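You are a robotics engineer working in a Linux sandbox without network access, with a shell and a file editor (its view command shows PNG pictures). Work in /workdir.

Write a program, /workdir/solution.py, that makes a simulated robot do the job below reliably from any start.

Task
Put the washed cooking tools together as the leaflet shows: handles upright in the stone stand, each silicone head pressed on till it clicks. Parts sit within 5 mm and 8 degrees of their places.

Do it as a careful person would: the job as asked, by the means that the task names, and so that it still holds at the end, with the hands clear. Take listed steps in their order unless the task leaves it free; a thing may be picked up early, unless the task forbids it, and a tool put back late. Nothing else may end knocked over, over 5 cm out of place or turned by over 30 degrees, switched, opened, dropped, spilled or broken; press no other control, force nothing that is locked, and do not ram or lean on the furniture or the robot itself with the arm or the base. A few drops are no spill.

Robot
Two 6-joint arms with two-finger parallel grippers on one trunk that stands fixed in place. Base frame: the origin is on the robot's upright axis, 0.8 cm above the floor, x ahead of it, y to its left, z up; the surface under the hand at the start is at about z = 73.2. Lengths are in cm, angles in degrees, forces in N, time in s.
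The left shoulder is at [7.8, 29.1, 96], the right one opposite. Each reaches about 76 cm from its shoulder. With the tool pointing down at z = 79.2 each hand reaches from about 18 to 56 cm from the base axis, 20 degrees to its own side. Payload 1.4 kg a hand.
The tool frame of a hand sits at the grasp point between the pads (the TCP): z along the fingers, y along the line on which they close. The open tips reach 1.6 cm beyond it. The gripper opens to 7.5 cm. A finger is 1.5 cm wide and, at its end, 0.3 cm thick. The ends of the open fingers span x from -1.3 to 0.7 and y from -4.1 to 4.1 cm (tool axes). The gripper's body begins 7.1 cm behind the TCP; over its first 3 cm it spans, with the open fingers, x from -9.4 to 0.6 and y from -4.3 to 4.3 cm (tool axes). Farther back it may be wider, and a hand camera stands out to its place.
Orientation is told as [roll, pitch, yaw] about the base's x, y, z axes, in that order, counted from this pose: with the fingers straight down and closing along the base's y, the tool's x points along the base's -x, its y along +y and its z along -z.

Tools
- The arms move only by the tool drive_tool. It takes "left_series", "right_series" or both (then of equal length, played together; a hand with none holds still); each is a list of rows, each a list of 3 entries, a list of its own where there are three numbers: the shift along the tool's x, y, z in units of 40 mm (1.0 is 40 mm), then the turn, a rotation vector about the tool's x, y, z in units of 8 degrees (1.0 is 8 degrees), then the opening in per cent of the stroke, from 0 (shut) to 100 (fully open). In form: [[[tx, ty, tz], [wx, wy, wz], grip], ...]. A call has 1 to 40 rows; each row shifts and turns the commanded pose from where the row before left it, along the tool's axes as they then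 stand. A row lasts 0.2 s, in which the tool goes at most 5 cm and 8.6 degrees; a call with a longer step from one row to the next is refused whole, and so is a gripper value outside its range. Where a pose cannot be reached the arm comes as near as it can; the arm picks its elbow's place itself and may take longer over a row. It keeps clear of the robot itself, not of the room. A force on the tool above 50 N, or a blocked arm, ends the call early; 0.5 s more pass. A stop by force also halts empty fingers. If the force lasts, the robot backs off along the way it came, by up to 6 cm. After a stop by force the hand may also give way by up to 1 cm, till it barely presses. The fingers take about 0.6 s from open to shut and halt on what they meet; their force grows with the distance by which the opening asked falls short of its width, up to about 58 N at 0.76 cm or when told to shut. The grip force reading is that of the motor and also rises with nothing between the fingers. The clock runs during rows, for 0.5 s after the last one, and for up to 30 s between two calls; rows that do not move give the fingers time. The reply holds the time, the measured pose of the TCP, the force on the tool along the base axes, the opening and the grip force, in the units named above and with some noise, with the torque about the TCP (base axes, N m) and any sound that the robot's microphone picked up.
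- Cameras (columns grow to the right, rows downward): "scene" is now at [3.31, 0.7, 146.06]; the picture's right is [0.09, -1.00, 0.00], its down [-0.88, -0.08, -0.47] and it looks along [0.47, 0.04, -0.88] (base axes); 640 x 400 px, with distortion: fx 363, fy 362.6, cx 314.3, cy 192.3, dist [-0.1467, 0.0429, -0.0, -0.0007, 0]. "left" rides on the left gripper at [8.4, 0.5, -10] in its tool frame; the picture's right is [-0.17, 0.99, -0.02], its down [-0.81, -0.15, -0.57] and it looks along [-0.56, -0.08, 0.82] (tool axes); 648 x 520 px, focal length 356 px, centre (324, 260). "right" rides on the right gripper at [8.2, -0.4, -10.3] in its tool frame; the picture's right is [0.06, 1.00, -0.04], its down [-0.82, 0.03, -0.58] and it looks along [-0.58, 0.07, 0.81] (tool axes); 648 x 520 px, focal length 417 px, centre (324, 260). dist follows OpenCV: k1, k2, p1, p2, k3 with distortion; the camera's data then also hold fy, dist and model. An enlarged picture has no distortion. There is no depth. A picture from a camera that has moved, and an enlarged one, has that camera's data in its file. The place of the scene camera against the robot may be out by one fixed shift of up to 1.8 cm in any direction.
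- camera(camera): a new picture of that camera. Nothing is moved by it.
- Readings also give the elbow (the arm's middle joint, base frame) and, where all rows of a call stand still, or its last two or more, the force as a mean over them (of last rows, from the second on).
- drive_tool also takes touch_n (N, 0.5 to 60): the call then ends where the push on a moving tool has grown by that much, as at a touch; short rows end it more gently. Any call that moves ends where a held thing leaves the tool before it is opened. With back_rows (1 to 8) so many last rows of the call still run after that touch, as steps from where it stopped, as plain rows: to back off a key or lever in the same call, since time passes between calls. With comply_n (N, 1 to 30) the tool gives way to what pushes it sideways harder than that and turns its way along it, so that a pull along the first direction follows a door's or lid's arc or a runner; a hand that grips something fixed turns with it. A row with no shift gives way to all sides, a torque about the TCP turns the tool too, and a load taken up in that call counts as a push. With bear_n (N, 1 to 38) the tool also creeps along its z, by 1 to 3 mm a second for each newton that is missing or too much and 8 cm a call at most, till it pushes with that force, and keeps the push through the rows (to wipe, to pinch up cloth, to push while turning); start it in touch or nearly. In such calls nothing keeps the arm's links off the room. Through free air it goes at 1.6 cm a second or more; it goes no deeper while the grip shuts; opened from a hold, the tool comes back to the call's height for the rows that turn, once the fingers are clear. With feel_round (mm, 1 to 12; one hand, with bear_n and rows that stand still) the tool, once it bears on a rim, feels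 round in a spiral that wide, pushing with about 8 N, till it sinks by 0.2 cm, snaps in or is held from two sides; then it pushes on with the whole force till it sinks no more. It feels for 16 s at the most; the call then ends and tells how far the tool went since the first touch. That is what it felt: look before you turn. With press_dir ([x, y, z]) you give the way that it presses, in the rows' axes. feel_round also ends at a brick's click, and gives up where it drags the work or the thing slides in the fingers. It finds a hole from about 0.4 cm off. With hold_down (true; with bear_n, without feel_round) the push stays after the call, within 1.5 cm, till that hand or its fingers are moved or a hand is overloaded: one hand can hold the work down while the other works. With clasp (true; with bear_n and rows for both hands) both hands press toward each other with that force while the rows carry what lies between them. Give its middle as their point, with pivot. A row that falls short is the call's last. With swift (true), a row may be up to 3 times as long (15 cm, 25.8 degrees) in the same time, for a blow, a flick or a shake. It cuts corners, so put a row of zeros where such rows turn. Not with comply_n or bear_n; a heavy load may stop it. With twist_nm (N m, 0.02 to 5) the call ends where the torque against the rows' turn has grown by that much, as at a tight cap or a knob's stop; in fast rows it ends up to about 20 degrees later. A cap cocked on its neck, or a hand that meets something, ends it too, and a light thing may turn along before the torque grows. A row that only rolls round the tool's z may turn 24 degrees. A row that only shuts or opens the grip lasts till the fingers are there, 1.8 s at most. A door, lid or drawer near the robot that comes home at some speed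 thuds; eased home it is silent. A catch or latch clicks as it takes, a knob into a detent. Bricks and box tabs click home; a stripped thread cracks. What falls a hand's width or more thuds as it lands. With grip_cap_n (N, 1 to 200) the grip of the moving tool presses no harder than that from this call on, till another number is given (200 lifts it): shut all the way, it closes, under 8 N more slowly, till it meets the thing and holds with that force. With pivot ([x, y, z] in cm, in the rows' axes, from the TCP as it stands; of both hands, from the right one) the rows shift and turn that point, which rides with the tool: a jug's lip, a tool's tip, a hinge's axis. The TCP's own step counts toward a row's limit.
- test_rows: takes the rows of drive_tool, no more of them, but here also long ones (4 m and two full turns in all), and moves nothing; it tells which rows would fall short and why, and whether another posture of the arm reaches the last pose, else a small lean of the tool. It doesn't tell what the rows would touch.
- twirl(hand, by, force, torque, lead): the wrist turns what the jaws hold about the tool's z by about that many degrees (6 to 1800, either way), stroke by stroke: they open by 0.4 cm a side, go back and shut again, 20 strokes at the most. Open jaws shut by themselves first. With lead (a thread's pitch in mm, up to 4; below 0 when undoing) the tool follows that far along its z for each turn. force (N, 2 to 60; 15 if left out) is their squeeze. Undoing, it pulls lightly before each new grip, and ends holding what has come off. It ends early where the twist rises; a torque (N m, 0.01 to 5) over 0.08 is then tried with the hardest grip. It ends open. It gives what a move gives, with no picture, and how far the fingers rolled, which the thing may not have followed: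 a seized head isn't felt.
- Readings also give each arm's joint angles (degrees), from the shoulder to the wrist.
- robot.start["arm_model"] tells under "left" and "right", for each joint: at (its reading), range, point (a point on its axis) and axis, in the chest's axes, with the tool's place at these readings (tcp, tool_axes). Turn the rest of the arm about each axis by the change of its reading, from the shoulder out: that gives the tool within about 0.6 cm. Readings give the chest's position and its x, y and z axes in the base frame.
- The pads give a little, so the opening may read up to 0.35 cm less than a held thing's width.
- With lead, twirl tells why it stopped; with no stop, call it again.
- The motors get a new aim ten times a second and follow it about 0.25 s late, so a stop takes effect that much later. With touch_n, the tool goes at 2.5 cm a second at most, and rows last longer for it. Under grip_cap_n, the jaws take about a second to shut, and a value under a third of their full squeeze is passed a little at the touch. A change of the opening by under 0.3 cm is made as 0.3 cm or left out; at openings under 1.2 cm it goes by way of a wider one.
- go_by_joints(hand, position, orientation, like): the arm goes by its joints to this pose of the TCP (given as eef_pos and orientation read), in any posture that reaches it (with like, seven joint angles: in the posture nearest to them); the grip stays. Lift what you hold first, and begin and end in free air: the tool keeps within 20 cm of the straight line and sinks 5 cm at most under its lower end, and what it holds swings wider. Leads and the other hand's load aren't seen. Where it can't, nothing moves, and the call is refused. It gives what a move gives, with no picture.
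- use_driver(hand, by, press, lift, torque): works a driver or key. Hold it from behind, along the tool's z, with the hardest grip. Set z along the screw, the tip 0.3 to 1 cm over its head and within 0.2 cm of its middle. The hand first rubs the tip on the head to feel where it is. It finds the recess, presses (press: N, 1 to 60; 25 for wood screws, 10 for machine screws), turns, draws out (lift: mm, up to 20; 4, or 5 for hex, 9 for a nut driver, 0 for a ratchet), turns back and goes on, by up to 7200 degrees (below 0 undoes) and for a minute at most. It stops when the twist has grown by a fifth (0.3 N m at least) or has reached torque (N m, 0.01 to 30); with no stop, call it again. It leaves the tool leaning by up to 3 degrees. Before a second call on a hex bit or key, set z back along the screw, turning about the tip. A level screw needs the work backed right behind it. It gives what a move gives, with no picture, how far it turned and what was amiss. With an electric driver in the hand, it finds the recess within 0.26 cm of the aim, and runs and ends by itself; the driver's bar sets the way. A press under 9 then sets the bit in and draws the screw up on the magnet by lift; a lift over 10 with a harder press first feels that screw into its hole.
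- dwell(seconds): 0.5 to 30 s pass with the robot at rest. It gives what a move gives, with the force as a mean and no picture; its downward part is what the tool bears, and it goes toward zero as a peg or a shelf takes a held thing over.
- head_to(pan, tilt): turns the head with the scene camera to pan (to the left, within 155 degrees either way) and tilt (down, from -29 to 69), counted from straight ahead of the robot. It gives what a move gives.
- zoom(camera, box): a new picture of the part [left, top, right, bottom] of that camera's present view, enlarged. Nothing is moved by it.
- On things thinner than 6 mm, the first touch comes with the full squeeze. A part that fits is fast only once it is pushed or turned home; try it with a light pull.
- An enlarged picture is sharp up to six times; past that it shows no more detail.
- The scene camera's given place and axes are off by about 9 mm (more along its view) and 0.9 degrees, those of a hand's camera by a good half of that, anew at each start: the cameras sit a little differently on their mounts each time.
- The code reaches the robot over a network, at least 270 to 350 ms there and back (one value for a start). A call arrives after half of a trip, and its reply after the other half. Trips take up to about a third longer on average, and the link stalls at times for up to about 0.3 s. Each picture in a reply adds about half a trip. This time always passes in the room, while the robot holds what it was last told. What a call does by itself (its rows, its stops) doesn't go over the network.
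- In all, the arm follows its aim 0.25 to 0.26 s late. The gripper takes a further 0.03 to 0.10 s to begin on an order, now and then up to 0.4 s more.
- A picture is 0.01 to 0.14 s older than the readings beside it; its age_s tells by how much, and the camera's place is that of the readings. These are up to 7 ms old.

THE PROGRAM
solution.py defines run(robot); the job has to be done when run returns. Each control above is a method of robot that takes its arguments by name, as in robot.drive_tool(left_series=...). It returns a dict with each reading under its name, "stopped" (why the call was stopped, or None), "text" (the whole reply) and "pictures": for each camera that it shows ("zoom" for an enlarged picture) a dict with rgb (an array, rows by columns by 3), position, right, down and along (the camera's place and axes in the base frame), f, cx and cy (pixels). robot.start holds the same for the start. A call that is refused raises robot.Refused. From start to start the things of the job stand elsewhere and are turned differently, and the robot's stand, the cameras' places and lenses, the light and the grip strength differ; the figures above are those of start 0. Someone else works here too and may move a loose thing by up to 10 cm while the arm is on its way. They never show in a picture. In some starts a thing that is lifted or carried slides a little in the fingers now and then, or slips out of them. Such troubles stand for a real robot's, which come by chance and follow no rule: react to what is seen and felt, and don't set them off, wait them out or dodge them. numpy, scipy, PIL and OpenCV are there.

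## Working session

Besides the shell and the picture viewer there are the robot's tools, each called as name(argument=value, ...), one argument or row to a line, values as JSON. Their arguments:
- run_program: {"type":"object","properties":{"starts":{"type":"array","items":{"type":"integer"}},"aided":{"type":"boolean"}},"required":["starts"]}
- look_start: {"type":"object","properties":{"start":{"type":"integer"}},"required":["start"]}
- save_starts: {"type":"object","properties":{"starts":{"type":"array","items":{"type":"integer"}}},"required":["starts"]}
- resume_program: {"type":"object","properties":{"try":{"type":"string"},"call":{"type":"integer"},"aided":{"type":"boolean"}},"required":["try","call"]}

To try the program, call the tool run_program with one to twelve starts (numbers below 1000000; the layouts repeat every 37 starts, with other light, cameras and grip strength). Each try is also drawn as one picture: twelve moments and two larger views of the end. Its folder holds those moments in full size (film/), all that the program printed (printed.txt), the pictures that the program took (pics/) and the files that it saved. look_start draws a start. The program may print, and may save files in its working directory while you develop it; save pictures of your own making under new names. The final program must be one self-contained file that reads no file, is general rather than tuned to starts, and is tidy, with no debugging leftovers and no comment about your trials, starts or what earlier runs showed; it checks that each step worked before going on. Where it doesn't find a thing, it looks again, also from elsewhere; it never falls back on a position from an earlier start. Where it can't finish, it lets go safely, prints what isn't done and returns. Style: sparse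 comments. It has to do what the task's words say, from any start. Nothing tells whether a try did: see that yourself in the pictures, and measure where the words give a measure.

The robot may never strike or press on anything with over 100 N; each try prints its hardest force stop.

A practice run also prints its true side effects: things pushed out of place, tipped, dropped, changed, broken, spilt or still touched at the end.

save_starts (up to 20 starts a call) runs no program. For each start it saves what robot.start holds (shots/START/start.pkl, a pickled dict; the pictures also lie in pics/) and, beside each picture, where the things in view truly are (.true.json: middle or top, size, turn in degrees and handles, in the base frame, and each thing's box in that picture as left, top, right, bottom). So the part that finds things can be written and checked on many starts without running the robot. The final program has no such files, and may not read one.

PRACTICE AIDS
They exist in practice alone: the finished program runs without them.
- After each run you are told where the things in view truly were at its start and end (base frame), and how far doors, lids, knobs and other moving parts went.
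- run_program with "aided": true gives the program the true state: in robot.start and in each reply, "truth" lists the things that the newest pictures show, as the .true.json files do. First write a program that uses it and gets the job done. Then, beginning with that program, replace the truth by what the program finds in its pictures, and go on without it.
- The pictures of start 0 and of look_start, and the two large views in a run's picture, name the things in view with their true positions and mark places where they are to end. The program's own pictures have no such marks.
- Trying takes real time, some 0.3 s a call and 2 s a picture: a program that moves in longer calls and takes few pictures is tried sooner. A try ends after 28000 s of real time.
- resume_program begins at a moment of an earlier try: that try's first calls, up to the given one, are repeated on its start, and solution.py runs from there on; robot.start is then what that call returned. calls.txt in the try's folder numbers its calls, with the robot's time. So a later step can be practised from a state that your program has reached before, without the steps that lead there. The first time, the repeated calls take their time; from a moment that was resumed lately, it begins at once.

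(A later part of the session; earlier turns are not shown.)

```bash
cd /workdir && ls && wc -l src/*.py && cat src/job.py
```

```text
dev
old
pics
runs
shots
solution.py
src
start0
view
  167 src/find.py
  360 src/job.py
  158 src/kin.py
  161 src/rig.py
  191 src/route.py
  207 src/scout.py
  162 src/shapes.py
  162 src/space.py
  118 src/view.py
  282 src/world.py
 1968 total
from scout import *

# ---- The job ----

HOVER = 2.5
SEATED = 0.35
PLUMB = np.radians(1.7)
EMPTY = 0.04
HARDEST_PUSH = 38.0
PATIENCE = 10


class Job:
    def __init__(self, robot):
        self.world = World(robot.start)
        self.rig = Rig(robot, self.world)
        self.scout = Scout(self.rig)
        self.steps = self.row = self.grasp = self.first_places = None
        self.hole, self.clicked, self.tried = {}, set(), {name: [] for name in PARTS}

    def base(self, name):
        return next((handle for handle in HANDLES if name in HEADS and self.hole[handle] == self.hole[name]), "stand")

    def socket(self, name):
        """The seated part's pose on its base."""
        top = SHAPES["stand"].holes[self.hole[name]] if name in HANDLES else UP * SHAPES[HANDLES[0]].length / 2
        return shift(top * self.world.scale - foot(self.world, name) - UP * overlap(self.world, name))

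    def seat(self, name):
        return self.world.place(self.base(name)) @ self.socket(name)

    def offset(self, name):
        """Where the part's lower end is, from its seated place."""
        end = foot(self.world, name)
        return apply(inv(self.seat(name)) @ self.world.place(name), end) - end

    def fitted(self, name):
        if name in HEADS and name not in self.clicked:
            return False
        return self.world.holder.get(name) == self.base(name) and self.offset(name)[2] < SEATED

    def undone(self, name):
        """Whether a part is not fitted or, once all are, is the head of a tool that leans in its hole."""
        if name in HEADS and all(map(self.fitted, PARTS)):
            return norm(self.world.value[self.base(name)][:2, 2]) > PLUMB
        return not self.fitted(name)

    def router(self, name, ease, world=None):
        return Router(world or self.world, name, self.seat(name), ease, self.tried[name][:-1])

    def route(self, name, world=None):
        """Cost, hand and grasp for taking a part up."""
        for ease in (0, 1, 1.4):
            route = self.router(name, ease, world).first_grasp()
            if route:
                return route[0] + 3 * ease, *route[1:]
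        return 50.0, None, None

    def actual_grasp(self, name):
        return Grasp(self.world, name, inv(self.world.value[name]), self.grasp.cost)

    def take(self, hand, name, grasp, check):
        """Closes in on a part, checking it on the way, and grips it."""
        world, rig = self.world, self.rig

        def behind(cm):
            return world.place(name) @ grasp.entry @ shift(-UP * cm)

        self.tried[name].append(grasp.pose)
        rig.travel(hand, world.reach(hand, behind(BACK_OFF)))
        rig.grip[hand] = grasp.opening
        for here, there, stages in ((BACK_OFF, 2.5, 1), (2.5, 0, 4)):
            check()
            if apart(world.place(hand), behind(here))[0] > 0.45:
                rig.glide(hand, behind(here))
            rig.settle(hand, behind(there), within=0.12 + 0.1 * there, stages=stages)
        if apart(world.place(hand), behind(0))[0] > 0.8:
            rig.glide(hand, behind(BACK_OFF))
            raise Trouble(f"the fingers met something short of {name}")
        rig.fingers(hand, grasp.width + 0.4)
        with contextlib.suppress(Trouble):
            rig.fingers(hand, 0)
        if not max(0.62 * grasp.width - 0.4, EMPTY) < world.opening[hand] < grasp.width + 0.6:
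            self.release(hand, grasp)
            raise Trouble(f"the grip on {name} did not take")
        world.put(name, inv(grasp.pose), [0.1, 0.05, 0.1], 2 + apart(grasp.pose, grasp.entry)[1] / 8, hand, grasp.pose)
        self.grasp, world.gripped[hand] = grasp, grasp.width

    def release(self, hand, grasp):
        self.rig.fingers(hand, grasp.opening)
        self.rig.glide(hand, self.world.place(hand) @ shift(-UP * grasp.back_off))

    def pick(self, name):
        world, rig, scout = self.world, self.rig, self.scout
        middle = scout.middle(name)
        rig.park()
        scout.review(rig.looks(["scene"], middle, 20), middle, 18)
        _, hand, grasp = self.route(name)
        if not grasp:
            scout.moved.append(name)
            raise Trouble(f"no way to take {name} to its seat")
        rig.fingers(hand, grasp.opening)
        self.take(hand, name, grasp, lambda: scout.review([rig.look(hand)] + rig.looks(["scene"], middle, 14), middle, 3))
        rig.glide(hand, shift(UP * 6) @ world.place(hand))
        scout.check_hold(name)

    def pass_on(self, name):
        """Hands the part over if its route asks for that; tells whether it did."""
        world, rig = self.world, self.rig
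        giver, given = world.holder[name], self.actual_grasp(name)
        for ease, swaps in ((0, 1), (0.7, 1), (0, 2), (1, 2), (1.4, 2)):
            cost, swap = self.router(name, ease).onward(giver, given, swaps)
            if np.isfinite(cost):
                break
        else:
            self.put_down(name)
            raise Trouble(f"{name} could not be brought to its seat as it was held")
        if swap:
            taker, (spot, taken) = OTHER[giver], swap
            rig.park(taker)
            rig.travel(giver, world.reach(giver, spot @ given.pose))
            rig.fingers(taker, taken.opening)
            self.take(taker, name, taken, lambda: self.scout.check_hold(name))
            self.release(giver, given)
            self.scout.check_hold(name)
        return bool(swap)

    def put_down(self, name):
        world, rig = self.world, self.rig
        hand, grasp = world.holder[name], self.actual_grasp(name)
        rig.park(OTHER[hand])
        T = self.router(name, 0).resting(hand, grasp, self.first_places)
        rig.travel(hand, world.reach(hand, shift(UP * 6) @ T))
        rig.settle(hand, T, stages=9)
        world.hand_to(name, None)
        self.scout.moved.append(name)
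        self.release(hand, grasp)

    def observe(self, name, amount):
        """Measures a held part against its base."""
        entry = apply(self.seat(name), foot(self.world, name) + UP * overlap(self.world, name))
        views = self.scout.check_hold(name, amount, entry + UP)
        if not self.scout.confirm(views, "stand", amount, 0.55):
            self.scout.miss("stand")
        if name in HEADS:
            self.scout.confirm(views, self.base(name), amount)
        self.note(name)
        return self.offset(name)

    def enter(self, name):
        """Lines the held part up over its seat and leads it a little way in."""
        world, rig, scout = self.world, self.rig, self.scout
        hand, depth, end = world.holder[name], overlap(world, name), foot(world, name)
        rig.park(OTHER[hand])
        scout.review(rig.looks(["scene"], scout.middle("stand") + 5 * AHEAD, 24), self.seat(name)[:3, 3], 25)
        router, grasp = self.router(name, 1), self.actual_grasp(name)
        facing = inv(self.seat(name)) @ min(router.seats, key=lambda seat: router.seating(hand, grasp, seat))
        play = 0.16 if name in HANDLES else 0.07

        def above(height):
            return self.seat(name) @ shift(UP * (depth + height)) @ facing @ inv(world.value[name])

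        rig.travel(hand, world.reach(hand, above(HOVER)))
        entry = apply(self.seat(name), end + UP * depth)
        sweep = world.reach(hand, np.array([above(HOVER), above(-depth), above(-depth) @ shift(-UP * BACK_OFF)]))
        shun = world.spheres(hand, sweep, world.gripper(hand)).reshape(-1, 4)
        targets = entry + np.outer([-1.5, 0, 1, 2.5] if name in HEADS else [0.1, 1, 3], UP)
        scout.watch(OTHER[hand], targets, (entry - rig.lens(hand)[:3, 3]) * [1, 1, 0], shun)
        for _ in range(3):
            self.observe(name, 1)
            if not np.isfinite(self.router(name, 1.5).seating(hand, self.actual_grasp(name), self.seat(name) @ facing)):
                raise Trouble(f"{name} has slid in the fingers")
            for _ in range(4):
                rig.settle(hand, above(0.5), apply(world.value[name], end), 0.15)
                before = self.offset(name)
                doubt = world.doubt(name, self.base(name), entry)
                if norm(doubt) > 0.8 * play:
                    scout.watch(OTHER[hand], targets, doubt, shun)
                news = self.observe(name, 0.15) - before
                if norm(news) < 2 * play and norm(world.doubt(name, self.base(name), entry)) < 0.8 * play:
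                    break
            wanted, point = rig.readings(hand, above(0.2)), apply(world.value[name], end)
            for _ in range(6):
                if norm(rig.astray(hand, wanted, point)[0] * [1, 1, 0.4]) > play:
                    rig.steer(hand, wanted, point)
            for _ in range(9):
                if rig.astray(hand, wanted, point)[0][2] < 0.85 and rig.strain(hand) < 1.5 * TOUCHING:
                    rig.steer(hand, wanted, point, down=0.22)
            if self.observe(name, 1)[2] < depth - 0.4 and norm(self.offset(name)[:2]) < 0.6:
                return
            rig.glide(hand, shift(UP * 1.5) @ world.place(hand))
        raise Trouble(f"{name} did not go in")

    def press(self, name):
        """Takes an entered part straight down, a head until it clicks, and lets go of it."""
        world, rig = self.world, self.rig
        hand, point, left = world.holder[name], apply(world.value[name], foot(world, name)), self.offset(name)[2]
        start, snaps, push = world.joints[hand], rig.snaps, 0.0
        count, newtons, lowest = (45, 1.3, left + 1.3) if name in HEADS else (6, 0.5, left - 0.15)
        try:
            if name in HANDLES:
                rig.glide(hand, shift(UP * (0.1 - left)) @ world.place(hand), 0.2)
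            for _ in range(count):
                gone, push = rig.astray(hand, start, point)[0], rig.reply[hand + "_contact_force"][2]
                spent = push > HARDEST_PUSH or rig.strain(hand) > MOST_STRAIN
                if rig.snaps > snaps or name in self.clicked or spent or gone[2] > lowest or norm(gone[:2]) > 1:
                    break
                rig.steer(hand, start, point, down=0.05, newtons=newtons)
        finally:
            sunk = rig.astray(hand, start, point)[0][2]
            with contextlib.suppress(Trouble):
                rig.relax(hand)
                self.stand_up(name)
            if rig.snaps > snaps:
                self.clicked.add(name)
            self.let_go(name, 0 if name in self.clicked else left - sunk)
        if push > HARDEST_PUSH - 10 and self.offset(name)[2] < 0.15:
            self.clicked.add(name)

    def stand_up(self, name):
        """Swings the held tool about its butt until it is plumb."""
        world, hand = self.world, self.world.holder[name]
        butt = apply(world.place("stand"), (SHAPES["stand"].holes[self.hole[name]] - UP * HOLE_DEPTH) * world.scale)
        gripped = apply(world.place(name), UP * inv(world.value[name])[2, 3])
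        swing = np.cross(unit(gripped - butt), UP)
        if norm(swing) > PLUMB / 2:
            self.rig.settle(hand, nudge(np.r_[butt, swing]) @ shift(-butt) @ world.place(hand), within=0.2)

    def let_go(self, name, height):
        """Leaves a part on its base, about so far short of home, and measures it there."""
        world, rig, scout = self.world, self.rig, self.scout
        hand, base, grasp = world.holder[name], self.base(name), self.actual_grasp(name)
        world.put(name, self.socket(name) @ shift(UP * np.clip(height, 0, overlap(world, name))),
                  [0.03, 0.03, 0.2 if name in self.clicked else 0.6], 0.5, base, shift(foot(world, name)))
        self.release(hand, grasp)
        views = [rig.look(hand)] + rig.looks(["scene", OTHER[hand]], scout.middle(name) - 3 * UP, 14)
        for thing in dict.fromkeys(("stand", base, name)):
            if not scout.confirm(views, thing, 1, 0.55):
                scout.miss(thing)
        self.note(name)

    def grip_again(self, name):
        """Takes hold of a part that sits short of home."""
        world, rig, scout = self.world, self.rig, self.scout
        router = self.router(name, 0.5)
        options = [(router.seating(hand, grasp, router.seats[0]), hand, grasp) for hand in SIDE for grasp in router.grasps]
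        cost, hand, grasp = min(options, key=lambda option: option[0])
        if not np.isfinite(cost):
            raise Trouble(f"{name} is out of reach")
        rig.park()
        rig.fingers(hand, grasp.opening)
        self.take(hand, name, grasp, lambda: scout.confirm([rig.look(hand)], name) or scout.miss(name))
        scout.watch(OTHER[hand], scout.middle(name) + np.outer([-5, -3, 0], UP), UP)
        self.observe(name, 1)

    def note(self, name):
        pass

    def withdraw(self):
        """Gets the hands out of whatever they were at."""
        world, rig = self.world, self.rig
        for hand in sorted(SIDE, key=lambda hand: bool(world.held(hand))):
            name = world.held(hand)
            if name:
                rig.fingers(hand, 0)
                if world.opening[hand] < EMPTY and (abs(self.offset(name)) < [1, 1, overlap(world, name) + 1]).all():
                    self.let_go(name, 1.8 * (name in HEADS))
                elif world.opening[hand] < EMPTY:
                    world.forget(name)
            way = way_out(world, hand)
            if way is not None:
                with contextlib.suppress(Trouble):
                    rig.glide(hand, way)

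    def fit(self, name):
        world = self.world
        for other in filter(None, map(world.held, SIDE)):
            if other != name:
                self.put_down(other)
                raise Trouble(f"{name} has to come before {other}")
        if name not in world.holder:
            raise Trouble(f"{name} is not in sight")
        if world.holder[name] == self.base(name):
            self.grip_again(name)
        else:
            if not world.holder[name]:
                self.pick(name)
            if all(self.pass_on(name) for _ in range(4)):
                raise Trouble(f"no good hold on {name} yet")
            self.enter(name)
        self.press(name)
        if self.undone(name):
            raise Trouble(f"{name} is not home yet")

    def row_cost(self, row):
        """What it costs to fit the heads in this order along the stand."""
        trial, total = copy.deepcopy(self.world), 0.0
        self.hole.update(zip(row, range(4)))
        for name in self.steps:
            if name in trial.holder:
                total += self.route(name, trial)[0]
                trial.put(name, self.seat(name), 0.1, 0.1)
        return total

    def next_part(self):
        """The handles first, from the far end of the stand; then the heads in the leaflet's order."""
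        holder, along = self.world.holder, self.world.place("stand")[:3, 0]
        standing = [name for name in HANDLES if holder.get(name) == "stand"]
        loose = [name for name in HANDLES if name not in standing]
        if loose and all(map(self.fitted, standing)):
            hole = max(set(range(4)) - {self.hole[name] for name in standing}, key=lambda n: n * along[0])
            self.hole.update(dict.fromkeys(loose, hole))
            return min(loose, key=lambda name: np.inf if name not in holder else 0 if holder[name] else self.route(name)[0])
        if not loose and self.row[0] not in self.hole:
            if self.row_cost(self.row[::-1]) < self.row_cost(self.row) + 2 * along[1]:
                self.hole.update(zip(self.row[::-1], range(4)))
        return next(filter(self.undone, (*standing, *self.steps)), None)

    def work(self):
        """Fits part after part; after a setback it gets clear, looks at everything again and goes on from there."""
        setbacks, most = 0, 0
        while setbacks < PATIENCE:
            try:
                self.withdraw()
                if self.steps:
                    self.scout.catch_up()
                else:
                    self.steps, self.row = self.scout.survey()
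                    self.first_places = self.world.boxes(self.world.lying())
                while name := self.next_part():
                    self.fit(name)
                    if sum(map(self.fitted, PARTS)) > most:
                        setbacks, most = 0, most + 1
                self.rig.park()
                self.scout.catch_up()
                if not self.next_part():
                    return
            except Trouble as trouble:
                print("Setback:", trouble)
            setbacks += 1

    def finish(self):
        """Lays down what is still held, clears the hands and tells how far the job got."""
        for _ in range(3):
            with contextlib.suppress(Trouble):
                self.withdraw()
                for name in filter(None, map(self.world.held, SIDE)):
                    self.put_down(name)
                self.rig.park()
                break
        undone = [name for name in PARTS if self.undone(name)]
        print("Not fitted: " + ", ".join(undone) if undone else "All four tools are put together.")


def run(robot):
    job = Job(robot)
    try:
        job.work()
    finally:
        job.finish()
```

```bash
cd /workdir && cat src/route.py
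```

```text
from find import *

# ---- Choosing grasps and hand-overs ----

BACK_OFF = 6.5
SWAP_COST = 2.0
MOST_STRAIN = 19.5
# Where a part may be held: closing axis, distance from its axis, height from its lower end, cost.
HEAD_HOLDS = [(AHEAD, 0, 0.85, 0.0), (LEFT, 0, 1.2, 0.1), (LEFT, 0, 5.7, 0.5), (LEFT, 0, 6.7, 0.5), (LEFT, 0, 7.7, 0.8)]
BLADE_HOLDS = HEAD_HOLDS + [(LEFT, aside, height, 2.2) for aside in (-1.6, 1.6) for height in (5.7, 8.1)]
HOLDS = {"handle": [(axis, 0, height, 0.0) for axis in (AHEAD, LEFT) for height in (3, 6, 9, 12, 14.6)],
         "pink": BLADE_HOLDS + [(AHEAD, 0, 6.0, 1.6)],
         "green": BLADE_HOLDS,
         "yellow": HEAD_HOLDS + [(AHEAD, 0, 4.7, 0.3), (AHEAD, 0, 6.0, 0.5), (AHEAD, 0, 7.3, 1.1)],
         "blue": HEAD_HOLDS + [(AHEAD, 0, 3.9, 0.2), (AHEAD, 0, 6.4, 0.6), (AHEAD, 0, 7.4, 0.8)]}
# Degrees by which the hand may come askew to a lying part, about its length and about the vertical.
SKEWS = sorted(itertools.product((0, 8, -8, 17, -17, 28, -28), (0, 15, -15, 28, -28, 40, -40)), key=norm)


def padded(spheres):
    """The gripper with room to spare, more of it away from the fingertips."""
    return spheres + np.outer(np.clip(0.17 - 0.08 * spheres[:, 2], 0, 1), [0, 0, 0, 1])


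class Grasp:
    """A tool pose in a part's frame, with the width that it grips and the opening that it needs on entry."""

    def __init__(self, world, name, T, cost=0.0, entry=None):
        self.pose, self.cost, self.entry = T, cost, T if entry is None else entry
        x, y, z = np.moveaxis(apply(inv([self.pose, self.entry]), SHAPES[name].skin * world.scale), -1, 0)
        back, spare = np.interp(-z, -FINGER[:, 0], FINGER[:, 2], right=-9.4), np.array([[0], [0.6]])
        inside = (z < 1.3 + spare) & (x < 0.7 + spare) & (x > back - spare)
        self.width, passing = 2 * (abs(y) * inside).max(1)
        at_pads = 2 * (abs(y) * (np.hypot(x, z - 0.6) < 1.1))[0].max()
        caught = (np.outer([2, -2], y[1]) * inside[1] * (z[1] < 1.25)).max(1).min()
        self.opening, self.back_off = min(STROKE, passing + 1.5), min(BACK_OFF, 3.4 - (z * inside).min())
        self.sound = (self.width < min(at_pads + 0.15, caught / 0.7) and passing < STROKE - 0.8
                      and not ((z < -5.5) & (x < 2)).any())
        self.open, self.shut = world.gripper("left", self.opening), world.gripper("left", self.width)
        self.swept = carry(T @ shift(np.outer([0, 2.5, 5], -UP)), self.open).reshape(-1, 4)

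    def suits(self, other, gap):
        return all(sphere_gap(a.swept[:n], carry(b.pose, b.shut)) > gap
                   for n in (len(self.open), None) for a, b in ((self, other), (other, self)))


def foot(world, name):
    return -UP * SHAPES[name].length / 2 * world.scale


def overlap(world, name):
    return (HOLE_DEPTH if name in HANDLES else TENON) * world.scale


class Router:
    """Finds the cheapest way for a part from where it is to its seat, with up to two hand-overs."""

    def __init__(self, world, name, seat, ease=0.0, tried=()):
        self.world, self.name, self.ease, self.tried = world, name, ease, tried
        self.seats = seat @ pose(turn(UP, [0, 180]))
        ground = apply(world.place(name), SHAPES[name].vertices * world.scale)[:, 2].min() - world.table
        self.boxes = surroundings(world, [name], ground if ground < 0 or name in HANDLES and not world.holder[name] else 0)
        self.body = SHAPES[name].spheres * world.scale
        self.grasps = [g for g in (Grasp(world, name, T, cost) for T, _, cost in zip(*self.holds())) if g.sound]
        places = RANDOM.uniform((29, -16, world.table + 12), (50, 16, world.table + 38), (5000, 3))
        self.spots = pose(Rotation.random(len(places), RANDOM).as_matrix(), places)
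        self.spot_costs = 0.025 * (places[:, 2] - world.table - 12) + 0.06 * (38 - places[:, 0]).clip(0)
        self.ending, self.room, self.onward = map(functools.cache, (self.ending, self.room, self.onward))

    def holds(self, shallow=0.0):
        """Tool poses in the part's frame, the points that they grip, and their costs, which rise with each try."""
        choices = itertools.product(HOLDS[SHAPES[self.name].colour], range(-180, 180, 15), ([1], [-1]))
        axes, asides, heights, costs, leans, flips = map(np.array, zip(*((*hold, *rest) for hold, *rest in choices)))
        ways = turn(axes, leans) @ -UP
        spots = (np.outer(asides, AHEAD) + np.outer(heights, UP)) * self.world.scale + foot(self.world, self.name)
        R = np.stack([np.cross(flips * axes, ways), flips * axes, ways], -1)
        poses = pose(R, spots - R @ [-0.3 + 0.55 * shallow, 0, 0.3 + shallow])
        return poses, spots, costs + 2 * sum(norm(np.column_stack(apart(poses, T)) / [1.5, 20]) < 1 for T in self.tried)

    def tightness(self, hand, *legs):
        """Cost of coming near the joints' limits and near things, over legs of tool poses, each with its opening."""
        joints = [self.world.reach(hand, poses) for poses, _ in legs]
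        room = min(leeway(q).min() for q in joints) + 3 * self.ease

        def gap(first):
            return min(Space(self.world, hand, self.boxes, padded(self.world.gripper(hand, opening))[first:],
                             alone=True).gap(q).min() for q, (_, opening) in zip(joints, legs))

        if room < 5 or gap(0) < -0.25 * self.ease:
            return np.inf
        return 5 / room + 1.5 / (gap(2 * len(FINGER_SPHERES)) + 0.8)

    def ending(self, hand, grasp):
        return min(self.seating(hand, grasp, seat) for seat in self.seats)

    def seating(self, hand, grasp, seat):
        """Cost of setting the part into its seat with this hand and grasp."""
        T = seat @ grasp.pose
        q = self.world.reach(hand, T)
        if leeway(q) < 0:
            return np.inf
        give = lead(hand, q, (0, 0, 0)) * (self.name in HEADS)
        if leeway(q + (32 - 10 * self.ease) * give) < 0:
            return np.inf
        down = shift(np.outer(np.linspace(0, overlap(self.world, self.name) + 2.5, 4), UP)) @ T
        away = T @ shift(np.outer(np.linspace(0, grasp.back_off, 4), -UP))
        lever = norm((T[:3, 2] * 20 + T[:3, 0] * 4.4)[:2])
        weakness = ramp(abs(give).max() / MOST_STRAIN, 1 / 26, 1 / 18)
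        return (1.5 * grasp.cost + lever / 20 + 3 * weakness + ramp(T[2, 0], -0.2, 0.6)
                + self.tightness(hand, (down, grasp.width), (away, grasp.opening)))

    def room(self, hand, grasp):
        return leeway(self.world.reach(hand, self.spots @ grasp.pose))

    def meeting(self, hand, given, taken):
        """Cost and pose of the part for passing it from this hand to the other."""
        room = np.minimum(self.room(hand, given), self.room(OTHER[hand], taken)) + 3 * self.ease
        costs = self.spot_costs + 10 / room.clip(0.1)
        order = [i for i in np.argsort(costs)[:48] if room[i] > 9]
        for batch in (order[first:first + 8] for first in range(0, len(order), 8)):
            fine, arms = box_gaps(carry(self.spots[batch], self.body), self.boxes).min(1) > 4, []
            for side, grasp in ((hand, given), (OTHER[hand], taken)):
                q = self.world.reach(side, self.spots[batch] @ grasp.pose @ shift([[[0, 0, 0]], [-UP * BACK_OFF]]))
                arms.append(self.world.spheres(side, q, self.world.gripper(side)[2 * len(FINGER_SPHERES):]))
                fine &= (leeway(q) > 5).all(0) & (Space(self.world, side, self.boxes, self.world.gripper(side),
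                                                       alone=True).gap(q) > 3 - self.ease).all(0)
            for a, b in (arms, arms[::-1]):
                fine &= (sphere_gap(a, b[0]) > 2.5).all(0)
            if fine.any():
                return costs[batch[fine.argmax()]], self.spots[batch[fine.argmax()]]
        return np.inf, None

    def onward(self, hand, grasp, swaps):
        """Cost from this grasp on, and the next hand-over (pose of the part, other grasp) if there is one."""
        best = self.ending(hand, grasp), None
        if swaps:
            hopes = [self.ending(OTHER[hand], g) if swaps == 1 else g.cost + SWAP_COST + 3 for g in self.grasps]
            for hope, taken in sorted(zip(hopes, self.grasps), key=lambda entry: entry[0]):
                if SWAP_COST + 0.8 + hope >= best[0]:
                    break
                if grasp.suits(taken, 1.3 - 0.5 * self.ease):
                    cost, spot = self.meeting(hand, grasp, taken)
                    if swaps > 1 and spot is not None:
                        hope = taken.cost + self.onward(OTHER[hand], taken, 1)[0]
                    if SWAP_COST + cost + hope < best[0]:
                        best = SWAP_COST + cost + hope, (spot, taken)
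        return best

    def picks(self, skew):
        """Ways to take the part up: cost, hand, grasp."""
        lying, found = self.world.place(self.name), {}
        askew = pose(turn(lying[2, :3], skew[1]) @ turn(UP, skew[0]))
        for shallow in (0, 0.2, 0.4, 0.55, 0.7, 0.85):
            aligned, spots, costs = self.holds(shallow)
            entries = shift(spots) @ askew @ shift(-spots) @ aligned
            poses = lying @ entries
            for hand in SIDE:
                for n in np.flatnonzero((leeway(self.world.reach(hand, poses)) > 2) & (poses[:, 2, 2] < 0)):
                    grasp = (hand, n) not in found and Grasp(self.world, self.name, aligned[n], costs[n], entries[n])
                    if grasp and grasp.sound:
                        cost = self.tightness(hand, (poses[n] @ shift(np.outer([0, 1, 3, BACK_OFF], -UP)), grasp.opening),
                                              (shift(np.outer([0, 3, 6], UP)) @ poses[n], grasp.width))
                        if np.isfinite(cost):
                            found[hand, n] = cost + 0.8 * grasp.cost + 2.5 * shallow ** 3, hand, grasp
        return sorted(found.values(), key=lambda pick: pick[0])

    def resting(self, hand, grasp, shun):
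        """A tool pose at which the part is as low and flat as can be over a free piece of the table."""
        spots = pose(self.spots[:, :3, :3], self.spots[:, :3, 3] * [1, 3, 0] + [3, 0, self.world.table + 0.4])
        spots[:, 2, 3] -= (spots[:, 2, :3] @ SHAPES[self.name].vertices.T).min(1) * self.world.scale
        spots = spots[leeway(self.world.reach(hand, spots @ grasp.pose)) > 10]
        things = joined(self.world.boxes(self.world.lying()), shun)
        for spot in spots[np.argsort(spots[:, 2, 3] - 3 * abs(spots[:, 2, 1]) + 0.05 * abs(spots[:, 0, 3] - 40))]:
            T = spot @ grasp.pose
            way = np.array([T, shift(UP * 6) @ T, T @ shift(-UP * BACK_OFF)])
            if box_gaps(carry(spot, self.body), things).min() > 5 and self.tightness(hand, (way, grasp.opening)) < 9:
                return T
        raise Trouble(f"no room to lay {self.name} down")

    def first_grasp(self):
        """Cost, hand and grasp with which the cheapest route begins."""
        for skew in SKEWS if self.world.place(self.name)[2, 2] < 0.7 else SKEWS[:1]:
            picks = self.picks(skew)
            for swaps in (1, 2):
                routes = []
                for cost, hand, grasp in picks:
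                    rest = self.onward(hand, grasp, swaps if len(routes) < 12 // swaps ** 2 else 0)[0]
                    routes += [(cost + rest + norm(skew) / 20, hand, grasp)] * bool(np.isfinite(rest))
                if routes:
                    return min(routes, key=lambda route: route[0])
        return None
```

```bash
cd /workdir && cat src/rig.py
```

```text
from space import *

# ---- Moving the arms and taking pictures ----

PARKED = {hand: ik(hand, pose(turn(UP, 20 * side) @ turn(LEFT, -20) @ DOWN, (31, 42 * side, 100)))
          for hand, side in SIDE.items()}
FLEX = np.array([0, 0, 0, 0.1, 0.1, 0.1])
TOUCHING = 2.0


class Rig:
    def __init__(self, robot, world):
        self.robot, self.world, self.reply = robot, world, robot.start
        self.aim, self.grip, self.snaps = dict(world.joints), dict(world.opening), 0
        self.plain = {camera: View(picture, camera, world) for camera, picture in robot.start["pictures"].items()}

    def call(self, control, **arguments):
        try:
            return getattr(self.robot, control)(**arguments)
        except self.robot.Refused as refusal:
            raise Trouble(f"{control} was refused: {refusal}") from refusal

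    def drive(self, hand, joints, retreat=True):
        """Plays one row for each set of joint angles; an arm that comes to lean on something goes back a little."""
        for first in range(0, len(joints), 40):
            chunk = np.array([self.aim[hand], *joints[first:first + 40]])
            poses = fk(hand, chunk)
            rows = [[(step[:3, 3] / 4).tolist(), (np.degrees(rotvec(step)) / 8).tolist(),
                     float(np.clip(self.grip[hand] / STROKE * 100, 0, 100))] for step in inv(poses[:-1]) @ poses[1:]]
            self.reply = self.call("drive_tool", **{hand + "_series": rows})
            self.world.read(self.reply)
            self.snaps += any(sound in str(self.reply.get("heard")) for sound in ("snap", "click"))
            halt = self.reply["stopped"] or "out of reach" in self.reply["text"] and f"the {hand} arm falls short"
            self.aim[hand] = self.world.joints[hand] if halt else chunk[-1]
            if retreat and re.search(hand + r" [\w ]+ leant on", self.reply["text"]):
                self.drive(hand, chunk[norm(chunk - self.world.joints[hand]).argmin()::-1][:6], retreat=False)
                halt = f"the {hand} arm has touched something"
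            if halt:
                self.restate(hand)
                raise Trouble(halt.split(";")[0])

    def restate(self, hand):
        """Gives the robot the aim outright, since rows only ever add to it."""
        T = fk(hand, self.aim[hand])
        with contextlib.suppress(Trouble):
            self.reply = self.call("go_by_joints", hand=hand, position=T[:3, 3].tolist(), like=self.reply[hand + "_joint angles"],
                                   orientation=Rotation.from_matrix(T[:3, :3] @ DOWN).as_euler("xyz", True).tolist())
            self.world.read(self.reply)

    def follow(self, hand, joints, pace=1.0):
        """Goes along a chain of joint angles, easing in and out."""
        fine = np.vstack([np.linspace(a, b, 12) for a, b in zip([self.aim[hand], *joints], joints)])
        poses = fk(hand, fine)
        cm, degrees = apart(poses[:-1], poses[1:])
        run = np.r_[0, np.cumsum(np.max([cm / 3.6, degrees / 7.6, abs(np.diff(fine, axis=0)).max(1) / 9], 0) / pace)]
        for count in itertools.count(1):
            steps = np.minimum(np.arange(count) + 1, count - np.arange(count)).clip(0, 3) / 3
            if steps.sum() >= run[-1]:
                break
        at = np.cumsum(steps) / steps.sum() * run[-1]
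        self.drive(hand, np.column_stack([np.interp(at, run, column) for column in fine.T]))

    def travel(self, hand, goal, floor=5.0):
        if abs(goal - self.world.joints[hand]).max() > 2:
            self.follow(hand, Space(self.world, hand, surroundings(self.world, floor=floor)).path(goal)[1:])
            cm, degrees = apart(fk(hand, goal), fk(hand, self.world.joints[hand]))
            if cm > 0.45 or degrees > 1.2:
                self.restate(hand)

    def park(self, *hands, floor=7.0):
        for hand in hands or sorted(SIDE, key=lambda hand: bool(self.world.held(hand))):
            self.travel(hand, PARKED[hand], floor)
            if not self.world.held(hand):
                self.grip[hand] = STROKE

    def readings(self, hand, poses):
        """Joint readings for true poses near the present one."""
        world = self.world
        return world.reach(hand, poses) + world.joints[hand] - world.reach(hand, world.place(hand))

    def glide(self, hand, goal, pace=0.35):
        """Goes in a straight line to a true pose."""
        here = self.world.place(hand)
        cm, degrees = apart(here, goal)
        joints = self.readings(hand, between(here, goal, np.linspace(0, 1, int(2 * cm + degrees / 2) + 2)))
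        if leeway(joints).min() < min(leeway(joints[0]), 0) - 0.5:
            raise Trouble(f"the {hand} arm does not reach")
        self.follow(hand, joints[1:], pace)

    def unbent(self, hand):
        """The joint angles, less what the wrist yields beyond its motors' readings."""
        return self.world.joints[hand] - FLEX * (self.aim[hand] - self.world.joints[hand])

    def astray(self, hand, wanted, point):
        """Shift of a point of the tool, and turn, from the present joints to the wanted ones."""
        here, goal = fk(hand, self.unbent(hand)), fk(hand, wanted)
        return apply(goal, point) - apply(here, point), rotvec(goal @ inv(here))

    def steer(self, hand, wanted, point, down=None, newtons=0.0):
        """One small step toward the wanted joints; or only toward their plumb line, going down or pushing harder."""
        now, (offset, twist) = self.world.joints[hand], self.astray(hand, wanted, point)
        step = 0.75 * np.r_[offset, unit(twist) * max(norm(twist) - np.radians(0.4), 0)]
        if down is not None:
            step[2] = -down
        J = jacobian(hand, now, apply(fk(hand, now), point))
        self.follow(hand, [self.aim[hand] + np.linalg.solve(J, step).clip(-4, 4) + lead(hand, now, point) * newtons], 0.5)

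    def strain(self, hand):
        """Degrees by which the soft wrist is held back from its aim, or the like for a push straight along it."""
        return max(*abs(self.aim[hand] - self.world.joints[hand])[3:], self.reply[hand + "_contact_force"][2] / 5)

    def relax(self, hand):
        """Takes the aim back to where the arm stands, so that it pushes no more."""
        before = np.inf
        while 0.8 < self.strain(hand) < 0.7 * before:
            before = self.strain(hand)
            self.follow(hand, [self.unbent(hand)], 0.3)

    def settle(self, hand, goal, point=(0, 0, 0), within=0.12, stages=1):
        """Goes to a true pose and corrects what is left, or eases off if the hand meets something on the way."""
        for stage in between(self.world.place(hand), goal, np.arange(1, stages + 1) / stages):
            self.glide(hand, stage, 0.3)
            if self.strain(hand) >= TOUCHING:
                break
        wanted = self.readings(hand, goal)
        for _ in range(5):
            if self.strain(hand) < TOUCHING and norm(self.astray(hand, wanted, point)[0]) > within:
                self.steer(hand, wanted, point)
        if self.strain(hand) >= TOUCHING:
            self.relax(hand)

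    def fingers(self, hand, opening):
        self.grip[hand] = opening
        self.drive(hand, [self.aim[hand]] * 2)

    def turn_head(self, pan, tilt):
        self.world.read(self.call("head_to", pan=pan, tilt=tilt))
        self.look("scene")

    def look(self, camera, point=None, radius=None):
        """A new picture: the whole view, or enlarged to that radius about a point."""
        if point is None:
            self.plain[camera] = View(self.call("camera", camera=camera)["pictures"][camera], camera, self.world)
            return self.plain[camera]
        plain = self.plain[camera]
        seen = apply(inv(self.lens(camera)), point)
        middle = plain.project(seen)
        if seen[2] < 3 or not plain.shows(middle):
            return None
        half = plain.size * np.clip(radius * plain.f / seen[2] / plain.size[1], 1 / 12, 0.499)
        middle = np.clip(middle, half, plain.size - half)
        reply = self.call("zoom", camera=camera, box=np.round([*(middle - half), *(middle + half)]).tolist())
        return View(reply["pictures"]["zoom"], camera, self.world)

    def looks(self, cameras, point, radius):
        return [view for view in (self.look(camera, point, radius) for camera in cameras) if view]

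    def lens(self, camera):
        if camera in SIDE:
            return self.world.place(camera) @ self.world.value[camera, "eye"]
        return self.world.eye(self.plain[camera])[0]
```

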